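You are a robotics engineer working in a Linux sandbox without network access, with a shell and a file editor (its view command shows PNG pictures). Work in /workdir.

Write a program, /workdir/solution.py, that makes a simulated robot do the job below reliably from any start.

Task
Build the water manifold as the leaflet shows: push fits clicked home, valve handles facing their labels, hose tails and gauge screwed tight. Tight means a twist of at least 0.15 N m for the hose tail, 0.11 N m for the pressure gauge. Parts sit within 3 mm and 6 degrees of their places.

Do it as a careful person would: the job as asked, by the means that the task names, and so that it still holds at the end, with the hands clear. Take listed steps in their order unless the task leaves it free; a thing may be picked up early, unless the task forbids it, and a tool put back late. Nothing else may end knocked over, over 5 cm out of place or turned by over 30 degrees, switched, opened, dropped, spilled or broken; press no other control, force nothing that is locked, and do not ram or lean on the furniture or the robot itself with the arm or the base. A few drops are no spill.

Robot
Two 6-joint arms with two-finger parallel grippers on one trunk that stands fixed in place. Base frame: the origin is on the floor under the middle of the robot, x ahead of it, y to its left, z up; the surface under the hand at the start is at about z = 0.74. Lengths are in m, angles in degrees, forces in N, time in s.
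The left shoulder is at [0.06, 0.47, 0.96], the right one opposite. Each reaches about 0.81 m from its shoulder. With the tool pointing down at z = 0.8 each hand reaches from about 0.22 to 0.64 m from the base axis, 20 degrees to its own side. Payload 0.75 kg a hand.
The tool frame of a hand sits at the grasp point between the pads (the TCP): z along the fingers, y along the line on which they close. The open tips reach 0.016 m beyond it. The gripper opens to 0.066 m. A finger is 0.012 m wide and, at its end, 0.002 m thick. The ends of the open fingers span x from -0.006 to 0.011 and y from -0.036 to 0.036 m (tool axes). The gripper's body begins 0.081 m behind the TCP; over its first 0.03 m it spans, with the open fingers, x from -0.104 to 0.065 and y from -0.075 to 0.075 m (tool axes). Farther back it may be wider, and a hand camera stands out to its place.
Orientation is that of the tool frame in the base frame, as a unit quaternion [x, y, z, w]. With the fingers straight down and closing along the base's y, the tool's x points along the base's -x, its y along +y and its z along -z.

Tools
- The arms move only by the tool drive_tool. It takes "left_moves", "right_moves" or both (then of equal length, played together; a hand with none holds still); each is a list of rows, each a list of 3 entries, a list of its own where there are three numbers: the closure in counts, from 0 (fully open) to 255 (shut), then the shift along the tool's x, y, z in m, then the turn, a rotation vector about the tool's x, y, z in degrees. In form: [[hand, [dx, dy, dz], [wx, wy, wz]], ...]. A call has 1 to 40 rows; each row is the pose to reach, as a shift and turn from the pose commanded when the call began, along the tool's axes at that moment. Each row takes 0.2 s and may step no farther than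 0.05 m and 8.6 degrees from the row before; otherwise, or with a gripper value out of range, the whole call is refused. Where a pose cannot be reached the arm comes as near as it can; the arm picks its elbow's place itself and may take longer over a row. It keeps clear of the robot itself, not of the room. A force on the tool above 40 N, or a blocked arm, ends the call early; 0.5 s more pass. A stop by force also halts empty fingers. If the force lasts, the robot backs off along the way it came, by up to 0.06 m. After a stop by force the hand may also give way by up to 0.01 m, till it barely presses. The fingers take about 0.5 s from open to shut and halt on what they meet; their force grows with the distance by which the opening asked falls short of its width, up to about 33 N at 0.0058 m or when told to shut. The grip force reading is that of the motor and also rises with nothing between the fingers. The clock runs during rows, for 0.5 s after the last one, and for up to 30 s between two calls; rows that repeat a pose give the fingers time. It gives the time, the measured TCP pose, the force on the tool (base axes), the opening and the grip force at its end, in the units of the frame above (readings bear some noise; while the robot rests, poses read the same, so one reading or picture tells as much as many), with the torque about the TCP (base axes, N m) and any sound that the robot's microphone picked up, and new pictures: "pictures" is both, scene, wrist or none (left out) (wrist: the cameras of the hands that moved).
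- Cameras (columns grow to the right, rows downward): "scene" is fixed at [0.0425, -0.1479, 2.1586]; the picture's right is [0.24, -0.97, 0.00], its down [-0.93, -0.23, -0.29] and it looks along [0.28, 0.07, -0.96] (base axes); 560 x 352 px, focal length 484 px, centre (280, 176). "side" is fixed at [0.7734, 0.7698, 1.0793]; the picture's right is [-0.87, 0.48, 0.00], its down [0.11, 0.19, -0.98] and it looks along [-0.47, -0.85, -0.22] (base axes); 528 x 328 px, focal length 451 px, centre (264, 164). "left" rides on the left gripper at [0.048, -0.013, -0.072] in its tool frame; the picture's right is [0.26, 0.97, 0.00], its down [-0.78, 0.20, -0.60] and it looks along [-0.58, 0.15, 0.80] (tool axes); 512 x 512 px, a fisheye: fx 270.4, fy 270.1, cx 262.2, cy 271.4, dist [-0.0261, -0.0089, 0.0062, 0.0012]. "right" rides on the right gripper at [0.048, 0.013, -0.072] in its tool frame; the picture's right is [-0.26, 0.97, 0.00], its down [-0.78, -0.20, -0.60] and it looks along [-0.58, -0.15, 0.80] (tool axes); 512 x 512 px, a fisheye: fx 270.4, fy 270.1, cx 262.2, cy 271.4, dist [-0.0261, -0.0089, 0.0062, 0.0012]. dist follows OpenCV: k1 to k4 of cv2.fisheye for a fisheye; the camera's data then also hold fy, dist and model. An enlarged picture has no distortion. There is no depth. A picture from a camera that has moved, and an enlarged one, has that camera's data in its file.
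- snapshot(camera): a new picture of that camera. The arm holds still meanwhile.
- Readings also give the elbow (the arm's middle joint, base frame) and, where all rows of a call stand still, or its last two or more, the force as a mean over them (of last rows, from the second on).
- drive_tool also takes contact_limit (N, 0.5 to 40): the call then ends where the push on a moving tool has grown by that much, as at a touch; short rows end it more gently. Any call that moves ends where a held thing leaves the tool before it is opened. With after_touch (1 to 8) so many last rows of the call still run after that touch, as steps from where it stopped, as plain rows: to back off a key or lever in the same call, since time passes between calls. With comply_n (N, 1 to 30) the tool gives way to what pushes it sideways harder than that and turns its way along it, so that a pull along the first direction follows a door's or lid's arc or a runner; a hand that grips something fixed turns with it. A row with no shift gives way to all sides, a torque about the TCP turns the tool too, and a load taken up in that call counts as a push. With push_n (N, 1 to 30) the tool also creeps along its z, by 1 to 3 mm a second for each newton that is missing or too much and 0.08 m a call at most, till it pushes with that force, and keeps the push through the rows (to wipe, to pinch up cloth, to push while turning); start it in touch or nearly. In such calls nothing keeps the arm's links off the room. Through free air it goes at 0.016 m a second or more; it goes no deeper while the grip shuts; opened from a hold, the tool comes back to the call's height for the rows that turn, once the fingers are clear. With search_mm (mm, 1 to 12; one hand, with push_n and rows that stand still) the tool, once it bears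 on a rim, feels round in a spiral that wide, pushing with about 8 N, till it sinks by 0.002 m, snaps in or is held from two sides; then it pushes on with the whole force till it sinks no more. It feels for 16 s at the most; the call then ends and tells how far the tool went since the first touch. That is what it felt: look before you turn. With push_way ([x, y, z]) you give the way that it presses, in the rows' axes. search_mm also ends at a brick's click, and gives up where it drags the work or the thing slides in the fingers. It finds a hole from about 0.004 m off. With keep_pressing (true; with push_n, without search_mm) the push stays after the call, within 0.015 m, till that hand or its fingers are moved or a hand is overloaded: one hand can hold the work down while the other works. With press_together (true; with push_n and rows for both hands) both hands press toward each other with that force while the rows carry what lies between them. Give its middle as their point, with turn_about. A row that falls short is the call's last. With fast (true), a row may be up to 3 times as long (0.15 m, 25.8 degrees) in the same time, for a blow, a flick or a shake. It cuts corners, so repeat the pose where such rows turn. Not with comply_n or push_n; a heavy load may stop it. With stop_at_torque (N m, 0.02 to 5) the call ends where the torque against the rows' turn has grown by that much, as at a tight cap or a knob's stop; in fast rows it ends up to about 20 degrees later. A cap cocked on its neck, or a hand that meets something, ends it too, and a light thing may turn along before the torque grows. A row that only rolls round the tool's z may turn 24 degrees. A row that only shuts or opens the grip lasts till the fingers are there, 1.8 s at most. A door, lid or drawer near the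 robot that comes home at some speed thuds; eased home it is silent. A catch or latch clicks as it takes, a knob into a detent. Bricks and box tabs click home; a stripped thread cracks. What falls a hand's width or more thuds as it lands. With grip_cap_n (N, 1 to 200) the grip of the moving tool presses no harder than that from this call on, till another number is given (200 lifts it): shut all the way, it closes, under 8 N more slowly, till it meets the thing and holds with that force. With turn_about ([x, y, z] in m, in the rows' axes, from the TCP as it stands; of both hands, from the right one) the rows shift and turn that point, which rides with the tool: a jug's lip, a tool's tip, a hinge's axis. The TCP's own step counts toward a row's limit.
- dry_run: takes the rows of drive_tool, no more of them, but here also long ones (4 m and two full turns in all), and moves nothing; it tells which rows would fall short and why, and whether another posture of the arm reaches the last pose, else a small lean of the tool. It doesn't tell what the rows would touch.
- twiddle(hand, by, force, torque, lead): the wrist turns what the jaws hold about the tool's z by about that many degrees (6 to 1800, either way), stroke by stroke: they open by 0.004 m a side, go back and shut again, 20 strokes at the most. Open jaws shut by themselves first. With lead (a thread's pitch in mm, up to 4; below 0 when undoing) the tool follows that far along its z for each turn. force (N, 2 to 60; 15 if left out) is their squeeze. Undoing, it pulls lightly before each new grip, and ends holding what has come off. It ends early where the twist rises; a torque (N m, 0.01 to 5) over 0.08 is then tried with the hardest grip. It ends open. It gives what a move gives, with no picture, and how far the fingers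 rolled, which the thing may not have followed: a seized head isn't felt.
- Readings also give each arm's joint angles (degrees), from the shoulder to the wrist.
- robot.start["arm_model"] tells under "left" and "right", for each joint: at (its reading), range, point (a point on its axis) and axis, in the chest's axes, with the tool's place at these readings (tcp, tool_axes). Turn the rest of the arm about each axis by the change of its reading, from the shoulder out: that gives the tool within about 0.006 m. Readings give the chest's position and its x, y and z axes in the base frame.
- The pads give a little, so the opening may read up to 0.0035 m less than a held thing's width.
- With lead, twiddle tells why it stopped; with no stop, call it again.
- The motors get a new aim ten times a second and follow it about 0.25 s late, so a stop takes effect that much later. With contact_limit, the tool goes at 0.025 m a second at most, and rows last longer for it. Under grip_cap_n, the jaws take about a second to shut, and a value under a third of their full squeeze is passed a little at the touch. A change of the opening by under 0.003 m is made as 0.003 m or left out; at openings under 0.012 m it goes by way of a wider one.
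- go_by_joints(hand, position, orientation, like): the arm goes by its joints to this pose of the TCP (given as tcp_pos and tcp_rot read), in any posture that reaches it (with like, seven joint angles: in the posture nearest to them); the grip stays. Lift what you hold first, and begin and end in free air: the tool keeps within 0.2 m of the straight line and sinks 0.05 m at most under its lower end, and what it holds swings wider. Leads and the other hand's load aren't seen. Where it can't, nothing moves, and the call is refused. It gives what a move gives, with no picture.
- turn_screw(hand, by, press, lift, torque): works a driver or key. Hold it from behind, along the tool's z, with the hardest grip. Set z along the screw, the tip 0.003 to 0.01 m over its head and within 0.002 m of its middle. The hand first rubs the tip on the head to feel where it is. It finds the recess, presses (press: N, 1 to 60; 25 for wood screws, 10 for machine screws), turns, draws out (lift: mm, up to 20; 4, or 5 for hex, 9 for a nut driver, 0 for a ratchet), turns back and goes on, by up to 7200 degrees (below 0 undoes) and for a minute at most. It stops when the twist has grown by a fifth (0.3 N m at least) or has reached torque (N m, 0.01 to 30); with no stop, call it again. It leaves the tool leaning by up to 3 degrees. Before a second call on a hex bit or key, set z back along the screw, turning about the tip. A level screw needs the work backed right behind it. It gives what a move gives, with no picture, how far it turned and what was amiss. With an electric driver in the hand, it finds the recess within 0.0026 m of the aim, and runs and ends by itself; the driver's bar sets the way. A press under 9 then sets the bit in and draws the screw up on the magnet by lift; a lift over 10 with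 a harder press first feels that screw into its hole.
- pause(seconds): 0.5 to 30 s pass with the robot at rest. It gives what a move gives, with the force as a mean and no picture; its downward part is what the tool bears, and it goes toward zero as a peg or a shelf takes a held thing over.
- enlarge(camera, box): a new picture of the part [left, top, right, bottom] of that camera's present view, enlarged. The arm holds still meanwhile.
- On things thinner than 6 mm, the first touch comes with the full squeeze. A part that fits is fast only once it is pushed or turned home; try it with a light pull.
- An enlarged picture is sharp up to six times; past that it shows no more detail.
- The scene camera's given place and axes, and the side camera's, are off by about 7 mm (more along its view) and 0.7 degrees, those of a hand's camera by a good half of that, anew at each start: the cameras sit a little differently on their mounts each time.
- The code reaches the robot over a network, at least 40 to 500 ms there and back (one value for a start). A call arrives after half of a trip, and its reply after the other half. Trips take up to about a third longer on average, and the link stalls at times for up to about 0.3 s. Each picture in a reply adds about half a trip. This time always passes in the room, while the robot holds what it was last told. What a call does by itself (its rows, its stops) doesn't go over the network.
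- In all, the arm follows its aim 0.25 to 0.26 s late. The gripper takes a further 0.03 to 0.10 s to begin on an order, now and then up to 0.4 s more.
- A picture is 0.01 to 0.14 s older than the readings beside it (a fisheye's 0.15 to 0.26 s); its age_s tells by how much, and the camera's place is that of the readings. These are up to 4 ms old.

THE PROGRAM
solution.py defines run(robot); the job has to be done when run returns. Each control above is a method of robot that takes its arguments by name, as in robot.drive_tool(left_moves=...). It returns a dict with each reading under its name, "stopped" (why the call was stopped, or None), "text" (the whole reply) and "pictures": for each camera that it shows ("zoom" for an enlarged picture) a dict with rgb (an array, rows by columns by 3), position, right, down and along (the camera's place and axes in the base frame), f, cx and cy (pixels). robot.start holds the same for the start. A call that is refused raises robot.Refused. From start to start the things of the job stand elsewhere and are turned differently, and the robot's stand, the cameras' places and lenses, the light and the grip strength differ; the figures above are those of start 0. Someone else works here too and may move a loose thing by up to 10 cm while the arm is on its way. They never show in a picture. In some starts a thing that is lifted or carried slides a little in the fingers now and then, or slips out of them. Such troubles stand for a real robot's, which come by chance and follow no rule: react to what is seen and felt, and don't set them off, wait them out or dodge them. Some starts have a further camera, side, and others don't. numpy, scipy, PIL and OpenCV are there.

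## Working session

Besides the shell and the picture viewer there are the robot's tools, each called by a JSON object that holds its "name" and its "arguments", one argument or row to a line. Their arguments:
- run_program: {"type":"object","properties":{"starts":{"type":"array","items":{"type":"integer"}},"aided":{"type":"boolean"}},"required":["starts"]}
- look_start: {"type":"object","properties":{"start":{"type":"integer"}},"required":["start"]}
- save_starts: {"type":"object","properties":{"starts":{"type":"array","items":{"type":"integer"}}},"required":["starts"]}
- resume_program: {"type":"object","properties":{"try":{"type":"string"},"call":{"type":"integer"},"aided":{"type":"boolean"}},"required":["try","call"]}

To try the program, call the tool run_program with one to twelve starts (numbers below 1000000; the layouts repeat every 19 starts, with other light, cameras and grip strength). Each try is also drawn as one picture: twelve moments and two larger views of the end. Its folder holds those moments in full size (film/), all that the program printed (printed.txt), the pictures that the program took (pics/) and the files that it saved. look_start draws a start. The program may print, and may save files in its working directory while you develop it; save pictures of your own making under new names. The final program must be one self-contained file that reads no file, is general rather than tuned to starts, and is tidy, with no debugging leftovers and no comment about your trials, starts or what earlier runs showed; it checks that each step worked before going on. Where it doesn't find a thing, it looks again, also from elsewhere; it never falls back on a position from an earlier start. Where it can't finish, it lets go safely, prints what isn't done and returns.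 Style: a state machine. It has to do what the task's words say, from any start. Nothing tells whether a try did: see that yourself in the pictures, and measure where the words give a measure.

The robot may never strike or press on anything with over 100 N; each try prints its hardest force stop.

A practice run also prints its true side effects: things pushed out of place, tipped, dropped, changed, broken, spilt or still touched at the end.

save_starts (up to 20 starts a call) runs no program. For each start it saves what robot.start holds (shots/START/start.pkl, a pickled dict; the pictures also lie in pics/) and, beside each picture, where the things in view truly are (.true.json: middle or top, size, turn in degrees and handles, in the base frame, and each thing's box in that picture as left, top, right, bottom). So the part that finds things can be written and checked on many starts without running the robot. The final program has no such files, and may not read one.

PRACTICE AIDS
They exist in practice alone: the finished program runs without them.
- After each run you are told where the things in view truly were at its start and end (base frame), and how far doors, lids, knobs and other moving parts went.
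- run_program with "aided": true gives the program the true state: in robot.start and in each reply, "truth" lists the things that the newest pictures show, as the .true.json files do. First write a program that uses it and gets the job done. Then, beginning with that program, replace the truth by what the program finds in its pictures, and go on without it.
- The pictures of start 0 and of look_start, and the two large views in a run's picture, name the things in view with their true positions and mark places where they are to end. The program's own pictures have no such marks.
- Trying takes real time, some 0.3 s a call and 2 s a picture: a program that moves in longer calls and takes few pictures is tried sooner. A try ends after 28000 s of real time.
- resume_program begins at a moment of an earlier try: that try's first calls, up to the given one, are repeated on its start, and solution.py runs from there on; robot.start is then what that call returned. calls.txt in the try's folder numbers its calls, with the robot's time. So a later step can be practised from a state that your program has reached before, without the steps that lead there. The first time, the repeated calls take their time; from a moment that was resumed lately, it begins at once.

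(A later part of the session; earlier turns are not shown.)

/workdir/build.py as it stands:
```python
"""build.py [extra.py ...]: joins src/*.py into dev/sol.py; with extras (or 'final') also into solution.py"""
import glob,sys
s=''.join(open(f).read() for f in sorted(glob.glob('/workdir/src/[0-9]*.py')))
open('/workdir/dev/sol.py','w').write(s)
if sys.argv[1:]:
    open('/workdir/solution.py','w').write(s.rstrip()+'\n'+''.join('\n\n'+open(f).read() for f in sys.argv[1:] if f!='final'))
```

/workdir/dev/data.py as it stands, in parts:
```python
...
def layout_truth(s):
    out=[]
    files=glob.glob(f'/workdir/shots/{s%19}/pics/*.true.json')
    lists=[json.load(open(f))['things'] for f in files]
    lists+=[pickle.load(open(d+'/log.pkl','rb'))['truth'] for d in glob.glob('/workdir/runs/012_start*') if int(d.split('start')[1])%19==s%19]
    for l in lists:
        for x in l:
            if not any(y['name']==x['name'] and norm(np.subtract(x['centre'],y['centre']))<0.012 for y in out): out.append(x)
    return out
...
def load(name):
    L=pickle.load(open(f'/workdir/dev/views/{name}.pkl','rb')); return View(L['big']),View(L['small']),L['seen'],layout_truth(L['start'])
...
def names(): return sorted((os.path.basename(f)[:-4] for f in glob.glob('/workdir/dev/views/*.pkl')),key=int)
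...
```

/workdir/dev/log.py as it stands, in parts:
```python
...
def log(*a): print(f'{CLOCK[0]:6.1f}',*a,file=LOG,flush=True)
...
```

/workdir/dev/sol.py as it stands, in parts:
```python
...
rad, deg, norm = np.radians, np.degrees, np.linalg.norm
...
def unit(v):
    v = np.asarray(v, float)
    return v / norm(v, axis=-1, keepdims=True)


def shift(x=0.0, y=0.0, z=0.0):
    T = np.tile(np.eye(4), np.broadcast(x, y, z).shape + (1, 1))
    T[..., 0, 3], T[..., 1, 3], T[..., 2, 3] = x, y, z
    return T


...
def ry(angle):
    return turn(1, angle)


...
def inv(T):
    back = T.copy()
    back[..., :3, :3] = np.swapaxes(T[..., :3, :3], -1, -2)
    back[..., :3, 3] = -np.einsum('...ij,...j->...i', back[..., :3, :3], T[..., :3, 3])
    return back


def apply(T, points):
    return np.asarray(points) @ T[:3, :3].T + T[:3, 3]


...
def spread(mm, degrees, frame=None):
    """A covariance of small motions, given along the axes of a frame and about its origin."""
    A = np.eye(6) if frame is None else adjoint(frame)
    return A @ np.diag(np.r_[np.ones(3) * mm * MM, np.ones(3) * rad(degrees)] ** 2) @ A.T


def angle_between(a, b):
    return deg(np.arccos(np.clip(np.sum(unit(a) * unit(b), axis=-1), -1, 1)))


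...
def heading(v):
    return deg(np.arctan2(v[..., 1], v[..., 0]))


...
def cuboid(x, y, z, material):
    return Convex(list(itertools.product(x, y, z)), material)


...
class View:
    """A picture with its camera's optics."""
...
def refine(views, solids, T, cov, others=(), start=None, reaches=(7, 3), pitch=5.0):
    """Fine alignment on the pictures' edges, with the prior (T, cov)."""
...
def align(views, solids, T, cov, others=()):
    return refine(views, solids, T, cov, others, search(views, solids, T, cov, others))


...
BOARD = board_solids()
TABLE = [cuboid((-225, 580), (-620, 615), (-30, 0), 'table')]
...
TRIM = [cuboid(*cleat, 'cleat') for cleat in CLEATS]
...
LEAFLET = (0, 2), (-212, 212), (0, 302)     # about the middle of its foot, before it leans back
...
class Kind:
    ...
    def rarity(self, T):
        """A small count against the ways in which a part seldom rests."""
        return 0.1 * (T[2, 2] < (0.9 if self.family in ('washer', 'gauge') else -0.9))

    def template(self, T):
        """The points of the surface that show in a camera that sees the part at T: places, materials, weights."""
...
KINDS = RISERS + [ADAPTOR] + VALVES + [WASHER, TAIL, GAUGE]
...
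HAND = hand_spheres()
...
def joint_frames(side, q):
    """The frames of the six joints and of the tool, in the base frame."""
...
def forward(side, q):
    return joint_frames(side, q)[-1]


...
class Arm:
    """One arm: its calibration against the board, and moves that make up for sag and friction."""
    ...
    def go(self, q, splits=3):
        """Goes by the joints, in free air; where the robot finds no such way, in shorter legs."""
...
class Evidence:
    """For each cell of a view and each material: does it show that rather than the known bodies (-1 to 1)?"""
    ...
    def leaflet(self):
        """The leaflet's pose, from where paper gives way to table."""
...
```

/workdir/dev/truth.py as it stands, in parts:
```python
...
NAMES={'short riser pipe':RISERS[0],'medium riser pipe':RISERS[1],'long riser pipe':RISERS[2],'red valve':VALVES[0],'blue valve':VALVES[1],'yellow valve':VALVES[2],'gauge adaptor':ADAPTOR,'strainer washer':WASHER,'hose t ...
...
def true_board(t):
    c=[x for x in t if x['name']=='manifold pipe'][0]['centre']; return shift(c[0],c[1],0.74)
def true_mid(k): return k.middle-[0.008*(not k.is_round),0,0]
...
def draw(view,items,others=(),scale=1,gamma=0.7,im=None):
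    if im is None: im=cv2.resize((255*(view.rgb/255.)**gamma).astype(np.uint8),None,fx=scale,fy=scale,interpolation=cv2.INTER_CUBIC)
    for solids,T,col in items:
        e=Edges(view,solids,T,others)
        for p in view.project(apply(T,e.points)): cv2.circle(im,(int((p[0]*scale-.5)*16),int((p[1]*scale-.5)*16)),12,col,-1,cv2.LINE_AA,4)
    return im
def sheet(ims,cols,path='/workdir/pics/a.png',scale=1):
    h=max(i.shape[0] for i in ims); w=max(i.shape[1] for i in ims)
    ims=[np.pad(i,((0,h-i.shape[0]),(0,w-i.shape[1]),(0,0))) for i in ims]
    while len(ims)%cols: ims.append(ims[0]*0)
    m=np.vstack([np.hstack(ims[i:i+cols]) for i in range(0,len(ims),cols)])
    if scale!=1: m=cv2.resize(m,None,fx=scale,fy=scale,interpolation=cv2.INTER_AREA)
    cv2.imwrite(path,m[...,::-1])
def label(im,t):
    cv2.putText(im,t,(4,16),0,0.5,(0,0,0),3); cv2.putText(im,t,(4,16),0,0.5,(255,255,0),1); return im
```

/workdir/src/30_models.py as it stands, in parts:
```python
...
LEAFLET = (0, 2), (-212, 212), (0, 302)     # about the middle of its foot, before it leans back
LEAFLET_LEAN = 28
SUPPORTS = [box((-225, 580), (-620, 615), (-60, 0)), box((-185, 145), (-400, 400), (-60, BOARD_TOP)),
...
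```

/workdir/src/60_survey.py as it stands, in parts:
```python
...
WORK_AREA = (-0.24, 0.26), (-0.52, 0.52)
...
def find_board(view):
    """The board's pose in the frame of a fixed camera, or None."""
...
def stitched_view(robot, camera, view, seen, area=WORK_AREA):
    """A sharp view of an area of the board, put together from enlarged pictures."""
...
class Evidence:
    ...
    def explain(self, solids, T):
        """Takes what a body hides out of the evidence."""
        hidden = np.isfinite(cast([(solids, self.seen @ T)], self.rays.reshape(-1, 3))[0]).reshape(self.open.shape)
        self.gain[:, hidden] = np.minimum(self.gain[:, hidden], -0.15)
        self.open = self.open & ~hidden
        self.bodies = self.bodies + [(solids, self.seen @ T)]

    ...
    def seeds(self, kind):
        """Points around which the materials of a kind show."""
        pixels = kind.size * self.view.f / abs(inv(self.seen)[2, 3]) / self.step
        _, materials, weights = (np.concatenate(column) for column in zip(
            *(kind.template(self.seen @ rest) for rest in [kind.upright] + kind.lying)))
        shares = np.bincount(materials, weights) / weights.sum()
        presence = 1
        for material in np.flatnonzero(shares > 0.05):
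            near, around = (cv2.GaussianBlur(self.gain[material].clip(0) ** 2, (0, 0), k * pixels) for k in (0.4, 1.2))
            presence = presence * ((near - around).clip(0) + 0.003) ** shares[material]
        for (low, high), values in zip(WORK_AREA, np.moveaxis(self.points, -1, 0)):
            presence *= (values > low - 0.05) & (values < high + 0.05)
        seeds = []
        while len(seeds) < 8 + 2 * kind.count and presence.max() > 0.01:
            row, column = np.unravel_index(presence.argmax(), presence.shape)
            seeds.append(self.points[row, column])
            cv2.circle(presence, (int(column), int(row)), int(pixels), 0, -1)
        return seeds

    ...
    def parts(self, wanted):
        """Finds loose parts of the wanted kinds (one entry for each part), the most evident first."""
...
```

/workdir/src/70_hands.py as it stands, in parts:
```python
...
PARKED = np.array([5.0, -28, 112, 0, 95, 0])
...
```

View /workdir/pics/a.png

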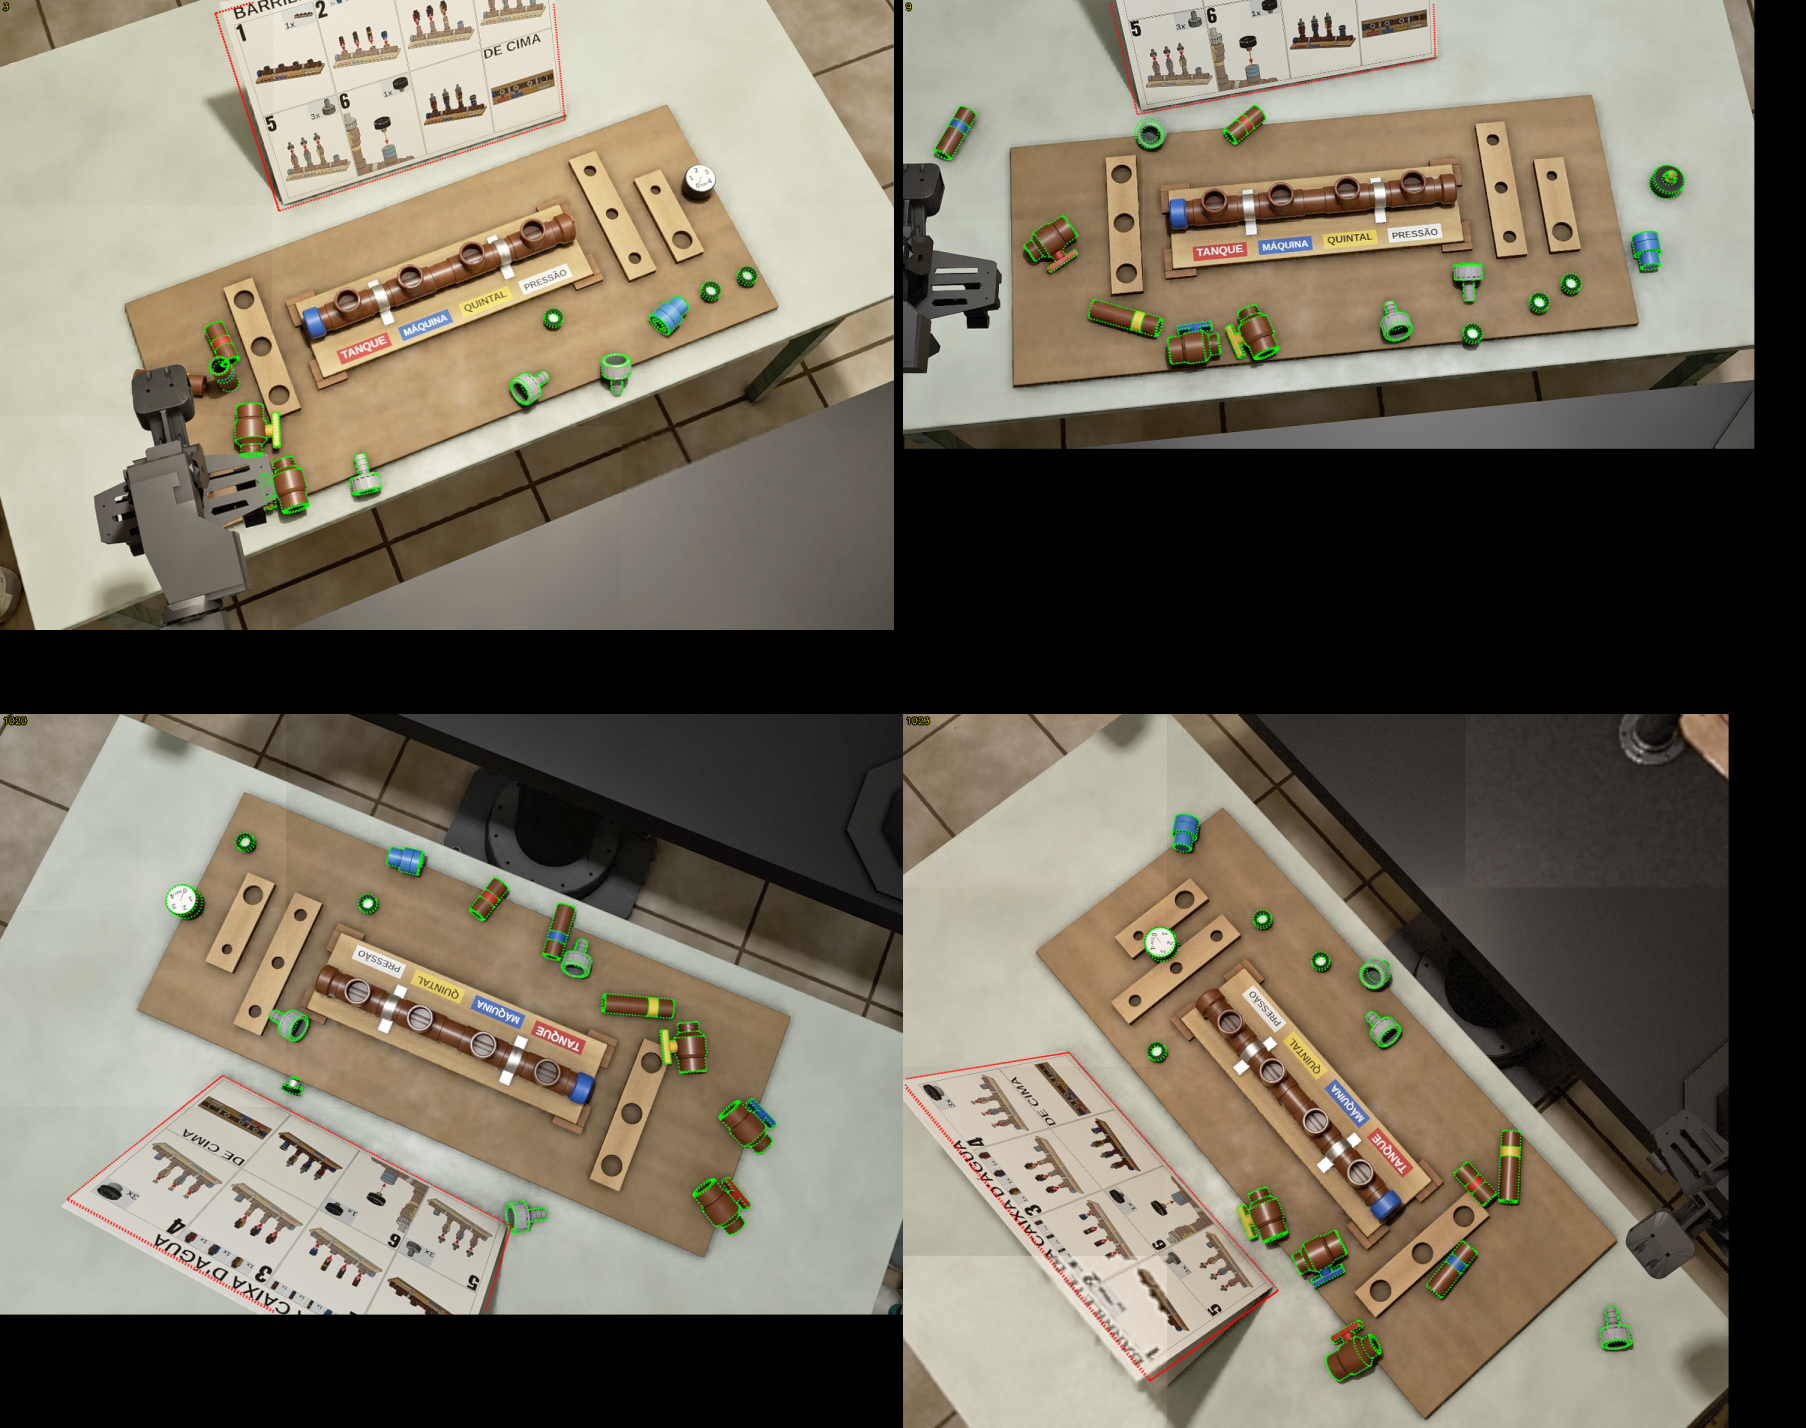

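```bash
cd /workdir/dev; cat > t29.py <<'E'
from data import *
import sol
sol.log=lambda *a:None
Lb=pickle.load(open('labels.pkl','rb'))
for n in names()[::2]:
    big,small,_,_=load(n); seen=Lb[n]['seen']; ev=Evidence(big,seen,[(BOARD+TRIM,seen),(TABLE,seen)]); L=ev.leaflet()
    paper=[cuboid(*LEAFLET,'unknown' if 0 else 'paper')]
    f=align([big,small],paper,seen@L@ry(5),spread([4,6,4],[0.2,4,1.5]),[(TABLE,seen),(BOARD,seen)]); T=inv(seen)@f.T
    print(n,round(f.share,2),round(f.count),(T[:3,3]*1000).round(),'lean',angle_between(T[:3,2],[0,0,1]).round(1),'yaw',(heading(T[:3,1])-90).round(1),(L[:2,3]*1000).round(),end=' | \n'[:3+(int(n)%2)])
print()
g=np.array(list(itertools.product(np.linspace(-0.22,0.2,22),np.linspace(-0.5,0.5,51),[0.02])))
H=np.vstack(HAND)
for park in ([5,-28,112,0,95,0],[85,-28,112,0,95,0],[75,-28,112,0,95,0],[85,-45,135,0,85,0],[85,-20,130,0,30,0],[60,-55,140,0,85,0],[5,-55,140,0,85,0],[-20,-55,140,0,85,0]):
    out=[]
    for n in names():
        seen=Lb[n]['seen']; B=true_board(load(n)[3]); eye=inv(seen)[:3,3]; S=[]
        for side in('left','right'):
            F=[inv(B)@f for f in joint_frames(side,park)]
            S+=[np.c_[apply(F[6],H[:,:3]+np.outer(H[:,4],[0,0.033,0])),H[:,3]]]
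            for a,b in((1,2),(2,3),(3,4)): S.append(np.c_[np.linspace(F[a][:3,3],F[b][:3,3],10),np.full(10,0.045)])
        S=np.vstack(S); r=unit(g-eye); to=S[:,:3]-eye; d=np.sqrt(np.maximum((to**2).sum(1)-(r@to.T)**2,0))-S[:,3]
        out.append(int((d.min(1)<0).sum()))
    print(park,forward('left',park)[:3,3].round(2),out)
E
python t29.py
```

```text
1 0.93 52 [215.  -5.  -2.] lean 31.4 yaw -5.5 [213.   0.] | 
3 0.85 184 [196. -57.   5.] lean 36.9 yaw -2.4 [192. -48.] | 
5 0.97 123 [219. -35.  -1.] lean 31.4 yaw 5.0 [213. -31.] | 
8 0.87 56 [204.  67.  -2.] lean 31.5 yaw -3.1 [200.  72.] | 21 0.8 213 [186.  93.   4.] lean 38.9 yaw 1.2 [184.  96.] | 
1007 0.9 183 [204.  86.   1.] lean 31.0 yaw -3.5 [200.  89.] | 
1010 0.71 242 [198. -59.   5.] lean 41.8 yaw 2.2 [192. -55.] | 1012 0.92 176 [218. -35.  -1.] lean 31.3 yaw 4.8 [216. -40.] | 1016 0.88 58 [210.  12.  -3.] lean 30.0 yaw 6.0 [208.  17.] | 1023 0.88 249 [191. -56.  -2.] lean 30.2 yaw 1.9 [189. -48.] | 
1026 0.57 197 [198.  84.  -7.] lean 29.3 yaw -3.3 [200.  89.] | 
[5, -28, 112, 0, 95, 0] [0.27 0.45 1.08] [2, 0, 112, 0, 0, 0, 0, 34, 0, 0, 51, 2, 0, 0, 4, 0, 2, 0, 14, 4, 11]
[85, -28, 112, 0, 95, 0] [0.08 0.26 1.08] [0, 0, 0, 0, 0, 0, 0, 13, 0, 0, 7, 0, 0, 0, 0, 0, 0, 0, 0, 0, 0]
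[75, -28, 112, 0, 95, 0] [0.12 0.26 1.08] [0, 0, 0, 0, 28, 0, 0, 73, 0, 0, 52, 0, 0, 0, 19, 0, 0, 0, 0, 0, 11]
[85, -45, 135, 0, 85, 0] [0.07 0.32 1.02] [0, 0, 0, 0, 0, 0, 0, 0, 0, 0, 0, 0, 0, 0, 0, 0, 0, 0, 0, 0, 0]
[85, -20, 130, 0, 30, 0] [0.09 0.11 1.01] [0, 0, 0, 0, 0, 0, 0, 4, 0, 0, 0, 0, 0, 0, 0, 0, 0, 0, 0, 0, 0]
[60, -55, 140, 0, 85, 0] [0.12 0.36 1.01] [0, 0, 0, 0, 7, 0, 0, 28, 0, 0, 15, 0, 0, 0, 5, 0, 0, 0, 0, 0, 0]
[5, -55, 140, 0, 85, 0] [0.18 0.46 1.01] [0, 0, 20, 0, 1, 0, 0, 27, 0, 0, 28, 0, 0, 0, 1, 0, 0, 0, 0, 0, 0]
[-20, -55, 140, 0, 85, 0] [0.17 0.51 1.01] [0, 0, 9, 0, 0, 0, 0, 10, 0, 0, 8, 0, 0, 0, 0, 0, 0, 0, 0, 0, 0]
```

```bash
cd /workdir && sed -i 's/^LEAFLET_LEAN = 28/LEAFLET_LEAN = 30/' src/30_models.py && sed -i 's/^PARKED = .*/PARKED = np.array([84.0, -40, 128, 0, 88, 0])/' src/70_hands.py && cat > dev/x7.py <<'E'
def run(robot):
    arms=[Arm(robot,s,shift(0.49,0,0.74)) for s in('left','right')]
    for a in arms: a.go(PARKED); log(a.q)
    rep=robot.snapshot(camera='scene'); view=View(rep['pictures']['scene']); seen=find_board(view)
    big=stitched_view(robot,'scene',view,seen)
    pickle.dump(dict(truth=rep['truth']),open('log.pkl','wb'))
E
python build.py dev/log.py dev/x7.py; sed -i "s#glob.glob('/workdir/runs/012_start\*')#glob.glob('/workdir/runs/012_start*')+glob.glob('/workdir/runs/022_start*')#" dev/data.py; grep -n "022" dev/data.py | cut -c1-80; python -c "print([s%19 for s in (2002,2005,2006,2007,2009,2010,2013)])"
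```

```text
11:    lists+=[pickle.load(open(d+'/log.pkl','rb'))['truth'] for d in glob.glob(
[7, 10, 11, 12, 14, 15, 18]
```

{"name": "run_program", "arguments": {
  "starts": [2002,2005,2006,2007,2009,2010,2013],
  "aided": true
}}

```text
start 2002: the program ran to its end; ended at 5 s after 13 calls; force stops 0; side effects: none; picture: runs/022_start2002/film.png
truly, at the start (base frame, m): strainer washer middle [0.423, -0.201, 0.761], turned -90.0 degrees; strainer washer middle [0.376, -0.296, 0.761], turned 140.0 degrees; strainer washer middle [0.417, -0.153, 0.761], turned -135.0 degrees; short riser pipe middle [0.582, 0.309, 0.765], turned 81.0 degrees; red valve middle [0.523, 0.422, 0.761], turned 92.0 degrees; hose tail middle [0.326, -0.171, 0.762], turned -171.0 degrees; medium riser pipe middle [0.504, 0.307, 0.765], turned -108.0 degrees; blue valve middle [0.644, 0.208, 0.768], turned -82.0 degrees; hose tail middle [0.371, 0.242, 0.767], turned 26.0 degrees; long riser pipe middle [0.378, 0.378, 0.765], turned -130.0 degrees; yellow valve middle [0.645, 0.127, 0.768], turned -8.0 degrees; hose tail middle [0.351, -0.115, 0.767], turned -11.0 degrees; gauge adaptor middle [0.474, -0.365, 0.769], turned -51.0 degrees; pressure gauge middle [0.651, -0.308, 0.77], turned 33.0 degrees; manifold pipe middle [0.515, 0.01, 0.786], turned -90.0 degrees; manifold work board middle [0.495, 0.01, 0.752], turned -90.0 degrees
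truly, at the end (base frame, m): strainer washer middle [0.423, -0.201, 0.761], turned -90.0 degrees; strainer washer middle [0.376, -0.296, 0.761], turned 140.0 degrees; strainer washer middle [0.417, -0.153, 0.761], turned -135.0 degrees; short riser pipe middle [0.582, 0.309, 0.765], turned 81.0 degrees; red valve middle [0.523, 0.422, 0.761], turned 92.0 degrees; hose tail middle [0.326, -0.171, 0.762], turned -171.0 degrees; medium riser pipe middle [0.504, 0.307, 0.765], turned -108.0 degrees; blue valve middle [0.644, 0.208, 0.768], turned -82.0 degrees; hose tail middle [0.371, 0.242, 0.767], turned 26.0 degrees; long riser pipe middle [0.378, 0.378, 0.765], turned -130.0 degrees; yellow valve middle [0.645, 0.127, 0.768], turned -8.0 degrees; hose tail middle [0.351, -0.115, 0.767], turned -11.0 degrees; gauge adaptor middle [0.474, -0.365, 0.769], turned -51.0 degrees; pressure gauge middle [0.651, -0.308, 0.77], turned 33.0 degrees

start 2005: the program ran to its end; ended at 10 s after 13 calls; force stops 0; side effects: none; picture: runs/022_start2005/film.png
truly, at the start (base frame, m): strainer washer middle [0.431, -0.152, 0.761], turned -169.0 degrees; strainer washer middle [0.402, -0.203, 0.761], turned -43.0 degrees; strainer washer middle [0.41, -0.293, 0.761], turned -140.0 degrees; short riser pipe middle [0.425, 0.191, 0.765], turned 81.0 degrees; red valve middle [0.391, 0.479, 0.765], turned 83.0 degrees; hose tail middle [0.305, 0.106, 0.755], turned 172.0 degrees; medium riser pipe middle [0.507, 0.558, 0.753], turned 75.0 degrees; blue valve middle [0.345, 0.352, 0.768], turned 56.0 degrees; hose tail middle [0.326, -0.081, 0.761], turned -149.0 degrees; long riser pipe middle [0.384, 0.248, 0.765], turned 69.0 degrees; yellow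 valve middle [0.616, 0.175, 0.768], turned -76.0 degrees; hose tail middle [0.368, 0.193, 0.767], turned 36.0 degrees; gauge adaptor middle [0.46, -0.26, 0.774], turned -90.0 degrees; pressure gauge middle [0.503, -0.334, 0.77], turned 0.0 degrees; manifold pipe middle [0.515, 0.06, 0.786], turned -90.0 degrees; manifold work board middle [0.495, 0.06, 0.752], turned -90.0 degrees
truly, at the end (base frame, m): strainer washer middle [0.431, -0.152, 0.761], turned -169.0 degrees; strainer washer middle [0.402, -0.203, 0.761], turned -43.0 degrees; strainer washer middle [0.41, -0.293, 0.761], turned -140.0 degrees; short riser pipe middle [0.425, 0.191, 0.765], turned 81.0 degrees; red valve middle [0.391, 0.479, 0.765], turned 83.0 degrees; hose tail middle [0.305, 0.106, 0.755], turned 172.0 degrees; medium riser pipe middle [0.507, 0.558, 0.753], turned 75.0 degrees; blue valve middle [0.345, 0.352, 0.768], turned 56.0 degrees; hose tail middle [0.326, -0.081, 0.761], turned -149.0 degrees; long riser pipe middle [0.384, 0.248, 0.765], turned 69.0 degrees; yellow valve middle [0.616, 0.175, 0.768], turned -76.0 degrees; hose tail middle [0.368, 0.193, 0.767], turned 36.0 degrees; gauge adaptor middle [0.46, -0.26, 0.774], turned -90.0 degrees; pressure gauge middle [0.503, -0.334, 0.77], turned 0.0 degrees

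start 2006: the program ran to its end; ended at 6 s after 12 calls; force stops 0; side effects: none; picture: runs/022_start2006/film.png
truly, at the start (base frame, m): strainer washer middle [0.352, -0.374, 0.761], turned -90.0 degrees; strainer washer middle [0.394, -0.332, 0.762], turned -1.0 degrees; strainer washer middle [0.298, -0.179, 0.761], turned -21.0 degrees; short riser pipe middle [0.34, 0.444, 0.753], turned -97.0 degrees; red valve middle [0.589, 0.27, 0.768], turned 115.0 degrees; hose tail middle [0.377, 0.267, 0.767], turned 33.0 degrees; medium riser pipe middle [0.439, 0.349, 0.764], turned 178.0 degrees; blue valve middle [0.562, 0.133, 0.77], turned -113.0 degrees; hose tail middle [0.342, 0.023, 0.767], turned 62.0 degrees; long riser pipe middle [0.363, 0.106, 0.765], turned 175.0 degrees; yellow valve middle [0.569, 0.022, 0.768], turned 178.0 degrees; hose tail middle [0.257, -0.126, 0.755], turned -155.0 degrees; gauge adaptor middle [0.561, -0.209, 0.769], turned -112.0 degrees; pressure gauge middle [0.443, -0.418, 0.77], turned 15.0 degrees; manifold pipe middle [0.465, -0.04, 0.786], turned -90.0 degrees; manifold work board middle [0.445, -0.04, 0.752], turned -90.0 degrees
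truly, at the end (base frame, m): strainer washer middle [0.352, -0.374, 0.761], turned -90.0 degrees; strainer washer middle [0.394, -0.332, 0.762], turned -1.0 degrees; strainer washer middle [0.298, -0.179, 0.761], turned -21.0 degrees; short riser pipe middle [0.34, 0.444, 0.753], turned -97.0 degrees; red valve middle [0.589, 0.27, 0.768], turned 115.0 degrees; hose tail middle [0.377, 0.267, 0.767], turned 33.0 degrees; medium riser pipe middle [0.439, 0.349, 0.764], turned 178.0 degrees; blue valve middle [0.562, 0.133, 0.77], turned -113.0 degrees; hose tail middle [0.342, 0.023, 0.767], turned 62.0 degrees; long riser pipe middle [0.363, 0.106, 0.765], turned 175.0 degrees; yellow valve middle [0.569, 0.022, 0.768], turned 178.0 degrees; hose tail middle [0.257, -0.126, 0.755], turned -155.0 degrees; gauge adaptor middle [0.561, -0.209, 0.769], turned -112.0 degrees; pressure gauge middle [0.443, -0.418, 0.77], turned 15.0 degrees

start 2007: the program ran to its end; ended at 7 s after 12 calls; force stops 0; side effects: none; picture: runs/022_start2007/film.png
truly, at the start (base frame, m): strainer washer middle [0.347, -0.22, 0.761], turned -9.0 degrees; strainer washer middle [0.363, -0.41, 0.761], turned 9.0 degrees; strainer washer middle [0.363, -0.164, 0.761], turned -48.0 degrees; short riser pipe middle [0.39, 0.099, 0.765], turned -123.0 degrees; red valve middle [0.611, 0.247, 0.768], turned 49.0 degrees; hose tail middle [0.329, 0.22, 0.761], turned 140.0 degrees; medium riser pipe middle [0.383, 0.276, 0.765], turned 46.0 degrees; blue valve middle [0.634, 0.038, 0.768], turned -160.0 degrees; hose tail middle [0.307, -0.103, 0.755], turned -153.0 degrees; long riser pipe middle [0.575, 0.369, 0.753], turned -121.0 degrees; yellow valve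 middle [0.314, 0.102, 0.761], turned -176.0 degrees; hose tail middle [0.345, -0.269, 0.767], turned 151.0 degrees; gauge adaptor middle [0.644, -0.305, 0.769], turned -93.0 degrees; pressure gauge middle [0.649, -0.352, 0.77], turned 94.0 degrees; manifold pipe middle [0.515, -0.09, 0.786], turned -90.0 degrees; manifold work board middle [0.495, -0.09, 0.752], turned -90.0 degrees
truly, at the end (base frame, m): strainer washer middle [0.347, -0.22, 0.761], turned -9.0 degrees; strainer washer middle [0.363, -0.41, 0.761], turned 9.0 degrees; strainer washer middle [0.363, -0.164, 0.761], turned -48.0 degrees; short riser pipe middle [0.39, 0.099, 0.765], turned -123.0 degrees; red valve middle [0.611, 0.247, 0.768], turned 49.0 degrees; hose tail middle [0.329, 0.22, 0.761], turned 140.0 degrees; medium riser pipe middle [0.383, 0.276, 0.765], turned 46.0 degrees; blue valve middle [0.634, 0.038, 0.768], turned -160.0 degrees; hose tail middle [0.307, -0.103, 0.755], turned -153.0 degrees; long riser pipe middle [0.575, 0.369, 0.753], turned -121.0 degrees; yellow valve middle [0.314, 0.102, 0.761], turned -176.0 degrees; hose tail middle [0.345, -0.269, 0.767], turned 151.0 degrees; gauge adaptor middle [0.644, -0.305, 0.769], turned -93.0 degrees; pressure gauge middle [0.649, -0.352, 0.77], turned 94.0 degrees

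start 2009: the program ran to its end; ended at 4 s after 9 calls; force stops 0; side effects: none; picture: runs/022_start2009/film.png
truly, at the start (base frame, m): strainer washer middle [0.413, -0.17, 0.761], turned -146.0 degrees; strainer washer middle [0.349, -0.124, 0.761], turned -4.0 degrees; strainer washer middle [0.334, -0.188, 0.761], turned 63.0 degrees; short riser pipe middle [0.621, 0.21, 0.764], turned -41.0 degrees; red valve middle [0.605, 0.334, 0.768], turned 106.0 degrees; hose tail middle [0.661, 0.089, 0.761], turned 38.0 degrees; medium riser pipe middle [0.436, 0.177, 0.765], turned 12.0 degrees; blue valve middle [0.344, 0.324, 0.768], turned -54.0 degrees; hose tail middle [0.326, 0.255, 0.759], turned 171.0 degrees; long riser pipe middle [0.44, 0.402, 0.764], turned 32.0 degrees; yellow valve middle [0.517, 0.362, 0.768], turned 95.0 degrees; hose tail middle [0.388, -0.272, 0.767], turned -84.0 degrees; gauge adaptor middle [0.398, -0.445, 0.757], turned 44.0 degrees; pressure gauge middle [0.522, -0.385, 0.77], turned -76.0 degrees; manifold pipe middle [0.515, 0.01, 0.786], turned -90.0 degrees; manifold work board middle [0.495, 0.01, 0.752], turned -90.0 degrees
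truly, at the end (base frame, m): strainer washer middle [0.413, -0.17, 0.761], turned -146.0 degrees; strainer washer middle [0.349, -0.124, 0.761], turned -4.0 degrees; strainer washer middle [0.334, -0.188, 0.761], turned 63.0 degrees; short riser pipe middle [0.621, 0.21, 0.764], turned -41.0 degrees; red valve middle [0.605, 0.334, 0.768], turned 106.0 degrees; hose tail middle [0.661, 0.089, 0.761], turned 38.0 degrees; medium riser pipe middle [0.436, 0.177, 0.765], turned 12.0 degrees; blue valve middle [0.344, 0.324, 0.768], turned -54.0 degrees; hose tail middle [0.326, 0.255, 0.759], turned 171.0 degrees; long riser pipe middle [0.44, 0.402, 0.764], turned 32.0 degrees; yellow valve middle [0.517, 0.362, 0.768], turned 95.0 degrees; hose tail middle [0.388, -0.272, 0.767], turned -84.0 degrees; gauge adaptor middle [0.398, -0.445, 0.757], turned 44.0 degrees; pressure gauge middle [0.522, -0.385, 0.77], turned -76.0 degrees

start 2010: the program ran to its end; ended at 9 s after 9 calls; force stops 0; side effects: none; picture: runs/022_start2010/film.png
truly, at the start (base frame, m): strainer washer middle [0.361, -0.12, 0.761], turned 179.0 degrees; strainer washer middle [0.364, -0.176, 0.761], turned 30.0 degrees; strainer washer middle [0.449, -0.21, 0.762], turned -8.0 degrees; short riser pipe middle [0.368, 0.338, 0.765], turned -142.0 degrees; red valve middle [0.611, 0.376, 0.768], turned 140.0 degrees; hose tail middle [0.343, 0.008, 0.767], turned -159.0 degrees; medium riser pipe middle [0.407, 0.187, 0.765], turned 166.0 degrees; blue valve middle [0.317, 0.163, 0.765], turned -173.0 degrees; hose tail middle [0.625, 0.114, 0.767], turned -28.0 degrees; long riser pipe middle [0.627, 0.18, 0.764], turned 65.0 degrees; yellow valve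 middle [0.438, 0.41, 0.767], turned 127.0 degrees; hose tail middle [0.389, -0.303, 0.767], turned 74.0 degrees; gauge adaptor middle [0.46, -0.31, 0.774], turned -90.0 degrees; pressure gauge middle [0.481, -0.374, 0.77], turned 59.0 degrees; manifold pipe middle [0.515, 0.01, 0.786], turned -90.0 degrees; manifold work board middle [0.495, 0.01, 0.752], turned -90.0 degrees
truly, at the end (base frame, m): strainer washer middle [0.361, -0.12, 0.761], turned 179.0 degrees; strainer washer middle [0.364, -0.176, 0.761], turned 30.0 degrees; strainer washer middle [0.449, -0.21, 0.762], turned -8.0 degrees; short riser pipe middle [0.368, 0.338, 0.765], turned -142.0 degrees; red valve middle [0.611, 0.376, 0.768], turned 140.0 degrees; hose tail middle [0.343, 0.008, 0.767], turned -159.0 degrees; medium riser pipe middle [0.407, 0.187, 0.765], turned 166.0 degrees; blue valve middle [0.317, 0.163, 0.765], turned -173.0 degrees; hose tail middle [0.625, 0.114, 0.767], turned -28.0 degrees; long riser pipe middle [0.627, 0.18, 0.764], turned 65.0 degrees; yellow valve middle [0.438, 0.41, 0.767], turned 127.0 degrees; hose tail middle [0.389, -0.303, 0.767], turned 74.0 degrees; gauge adaptor middle [0.46, -0.31, 0.774], turned -90.0 degrees; pressure gauge middle [0.481, -0.374, 0.77], turned 59.0 degrees

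start 2013: the program ran to its end; ended at 7 s after 11 calls; force stops 0; side effects: none; picture: runs/022_start2013/film.png
truly, at the start (base frame, m): strainer washer middle [0.367, -0.284, 0.761], turned 28.0 degrees; strainer washer middle [0.321, -0.18, 0.75], turned 136.0 degrees; strainer washer middle [0.377, -0.218, 0.761], turned 33.0 degrees; short riser pipe middle [0.62, 0.351, 0.765], turned 29.0 degrees; red valve middle [0.356, 0.348, 0.768], turned -22.0 degrees; hose tail middle [0.537, 0.379, 0.767], turned -42.0 degrees; medium riser pipe middle [0.472, 0.366, 0.765], turned 1.0 degrees; blue valve middle [0.65, 0.148, 0.768], turned -48.0 degrees; hose tail middle [0.402, 0.165, 0.767], turned -179.0 degrees; long riser pipe middle [0.336, 0.136, 0.764], turned 54.0 degrees; yellow valve middle [0.643, 0.264, 0.772], turned 33.0 degrees; hose tail middle [0.375, -0.033, 0.767], turned -45.0 degrees; gauge adaptor middle [0.388, -0.133, 0.769], turned -169.0 degrees; pressure gauge middle [0.539, -0.354, 0.77], turned -179.0 degrees; manifold pipe middle [0.515, 0.01, 0.786], turned -90.0 degrees; manifold work board middle [0.495, 0.01, 0.752], turned -90.0 degrees
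truly, at the end (base frame, m): strainer washer middle [0.367, -0.284, 0.761], turned 28.0 degrees; strainer washer middle [0.321, -0.18, 0.75], turned 136.0 degrees; strainer washer middle [0.377, -0.218, 0.761], turned 33.0 degrees; short riser pipe middle [0.62, 0.351, 0.765], turned 29.0 degrees; red valve middle [0.356, 0.348, 0.768], turned -22.0 degrees; hose tail middle [0.537, 0.379, 0.767], turned -42.0 degrees; medium riser pipe middle [0.472, 0.366, 0.765], turned 1.0 degrees; blue valve middle [0.65, 0.148, 0.768], turned -48.0 degrees; hose tail middle [0.402, 0.165, 0.767], turned -179.0 degrees; long riser pipe middle [0.336, 0.136, 0.764], turned 54.0 degrees; yellow valve middle [0.643, 0.264, 0.772], turned 33.0 degrees; hose tail middle [0.375, -0.033, 0.767], turned -45.0 degrees; gauge adaptor middle [0.388, -0.133, 0.769], turned -169.0 degrees; pressure gauge middle [0.539, -0.354, 0.77], turned -179.0 degrees
```

```bash
cd /workdir && python - <<'E'
p='src/60_survey.py'; s=open(p).read()
i=s.index("        _, materials, weights = (np.concatenate"); j=s.index("        for (low, high), values in zip(WORK_AREA")
s=s[:i]+'''        blobs, presence = {}, 0
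        for rest in [kind.upright] + kind.lying:
            _, materials, weights = kind.template(self.seen @ rest)
            shares, product = np.bincount(materials, weights) / weights.sum(), 1
            for material in np.flatnonzero(shares > 0.05):
                if material not in blobs:
                    near, around = (cv2.GaussianBlur(self.gain[material].clip(0) ** 2, (0, 0), k * pixels)
                                    for k in (0.4, 1.2))
                    blobs[material] = (near - around).clip(0) + 0.003
                product = product * blobs[material] ** shares[material]
            presence = np.maximum(presence, product * (1 - 5 * kind.rarity(rest)))
'''+s[j:]
open(p,'w').write(s)
E
python build.py; cd dev; python data.py; cat > t30.py <<'E'
"""worlds.pkl: what the detector finds in one view of each layout"""
from data import *
import sol,sys
sol.log=lambda *a:None
use=dict(zip(range(19),'1007 1008 2 1010 4 5 6 2002 8 1016 2005 2006 2007 1020 2009 2010 1023 1024 2013'.split()))
W={}
for s in range(int(sys.argv[1]),19,2):
    big,small,seen,tr=load(use[s]); B=true_board(tr); seen=refine([big],BOARD,seen,spread(2,0.2),[(TABLE,seen)],pitch=6).T
    ev=Evidence(big,seen,[(BOARD+TRIM,seen),(TABLE,seen)]); L=ev.leaflet(); ev.explain([cuboid(*LEAFLET,'paper')],L)
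    ps=ev.parts([k for k in KINDS for _ in range(k.count)]); out=[]
    for p in ps:
        c=[(norm(apply(inv(B),x['centre'])-apply(p.T,true_mid(p.kind))),x['tilt']) for x in tr if x['name'] in NAMES and NAMES[x['name']].name==p.kind.name]
        d,t=min(c) if c else (9,0); a=angle_between(p.T[:3,2],[0,0,1])
        if d>0.004 or abs(a-t)>8: out.append(f'{p.kind.name} {d*1000:.0f}mm {a:.0f}/{t:.0f} alt{len(p.others)}')
    print(s,len(ps),B[:2,3],(L[:2,3]*1000).round(),out,flush=True); W[s]=dict(B=B,L=L,parts=[(p.kind.name,p.T) for p in ps],view=use[s])
pickle.dump(W,open(f'/tmp/w{sys.argv[1]}.pkl','wb'))
E
python t30.py 0 & python t30.py 1; wait; python -c "
import pickle; W={**pickle.load(open('/tmp/w0.pkl','rb')),**pickle.load(open('/tmp/w1.pkl','rb'))}; pickle.dump(W,open('worlds.pkl','wb'))"
```

```text
2002 7 (1286, 1255, 3) [-0.23 -0.22  1.06] 14 False
2005 10 (1210, 1498, 3) [-0.2   0.02  1.47] 14 False
2006 11 (1053, 1501, 3) [-0.24  0.06  1.11] 14 False
2007 12 (788, 1423, 3) [0.17 0.1  1.43] 14 False
2009 14 (693, 1474, 3) [ 0.28 -0.01  1.11] 14 False
2010 15 (984, 955, 3) [-0.14 -0.71  0.74] 14 False
2013 18 (1057, 1491, 3) [-0.51  0.18  1.37] 14 False
1 14 [0.52 0.01] [213.   0.] []
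0 14 [ 0.47 -0.04] [200.  89.] []
3 14 [0.52 0.11] [195. -55.] ['hose tail 6mm 98/86 alt1']
2 14 [ 0.47 -0.04] [184.  96.] []
5 14 [0.47 0.06] [213. -31.] ['pressure gauge 4mm 2/15 alt0']
4 14 [0.52 0.01] [208. -16.] []
6 14 [0.52 0.11] [221. -48.] []
7 14 [0.52 0.01] [221. -16.] []
8 14 [0.47 0.01] [200.  72.] []
9 13 [0.47 0.06] [208.  17.] []
10 12 [0.52 0.06] [227. -16.] []
11 14 [ 0.47 -0.04] [195.  17.] ['strainer washer 1mm 1/9 alt1']
12 14 [ 0.52 -0.09] [208. -79.] []
13 14 [0.52 0.01] [192. -48.] ['strainer washer 2mm 68/83 alt1']
14 14 [0.52 0.01] [208. 112.] []
15 14 [0.52 0.01] [216.  56.] ['strainer washer 14mm 4/8 alt2']
17 14 [0.52 0.01] [ 176. -112.] []
16 14 [0.47 0.06] [189. -48.] ['pressure gauge 5mm 0/18 alt0']
18 14 [0.52 0.01] [184.  96.] []
```

```bash
cd /workdir/dev; python t27.py -v -d 1016 | grep -v "^  found"; cat > t31.py <<'E'
from data import *
import sol,sys
sol.log=lambda *a:None
ims=[]
for n in sys.argv[1:]:
    big,small,seen,tr=load(n); seen=refine([big],BOARD,seen,spread(2,0.2),[(TABLE,seen)],pitch=6).T
    ev=Evidence(big,seen,[(BOARD+TRIM,seen),(TABLE,seen)]); L=ev.leaflet(); ev.explain([cuboid(*LEAFLET,'paper')],L)
    ps=ev.parts([k for k in KINDS for _ in range(k.count)]); print(n,len(ps),[k.name for k in KINDS if sum(p.kind is k for p in ps)<k.count])
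    ims.append(label(draw(big,[(p.kind.solids,seen@p.T,(0,255,0)) for p in ps]),n))
sheet(ims,2,scale=0.55)
E
python t31.py 1016 2005 2010
```

```text
1016 7s 13 14 [208.  17.] 6.0 MISS pressure gauge
1016 13 ['pressure gauge']
2005 12 ['gauge adaptor', 'red valve']
2010 14 []
```

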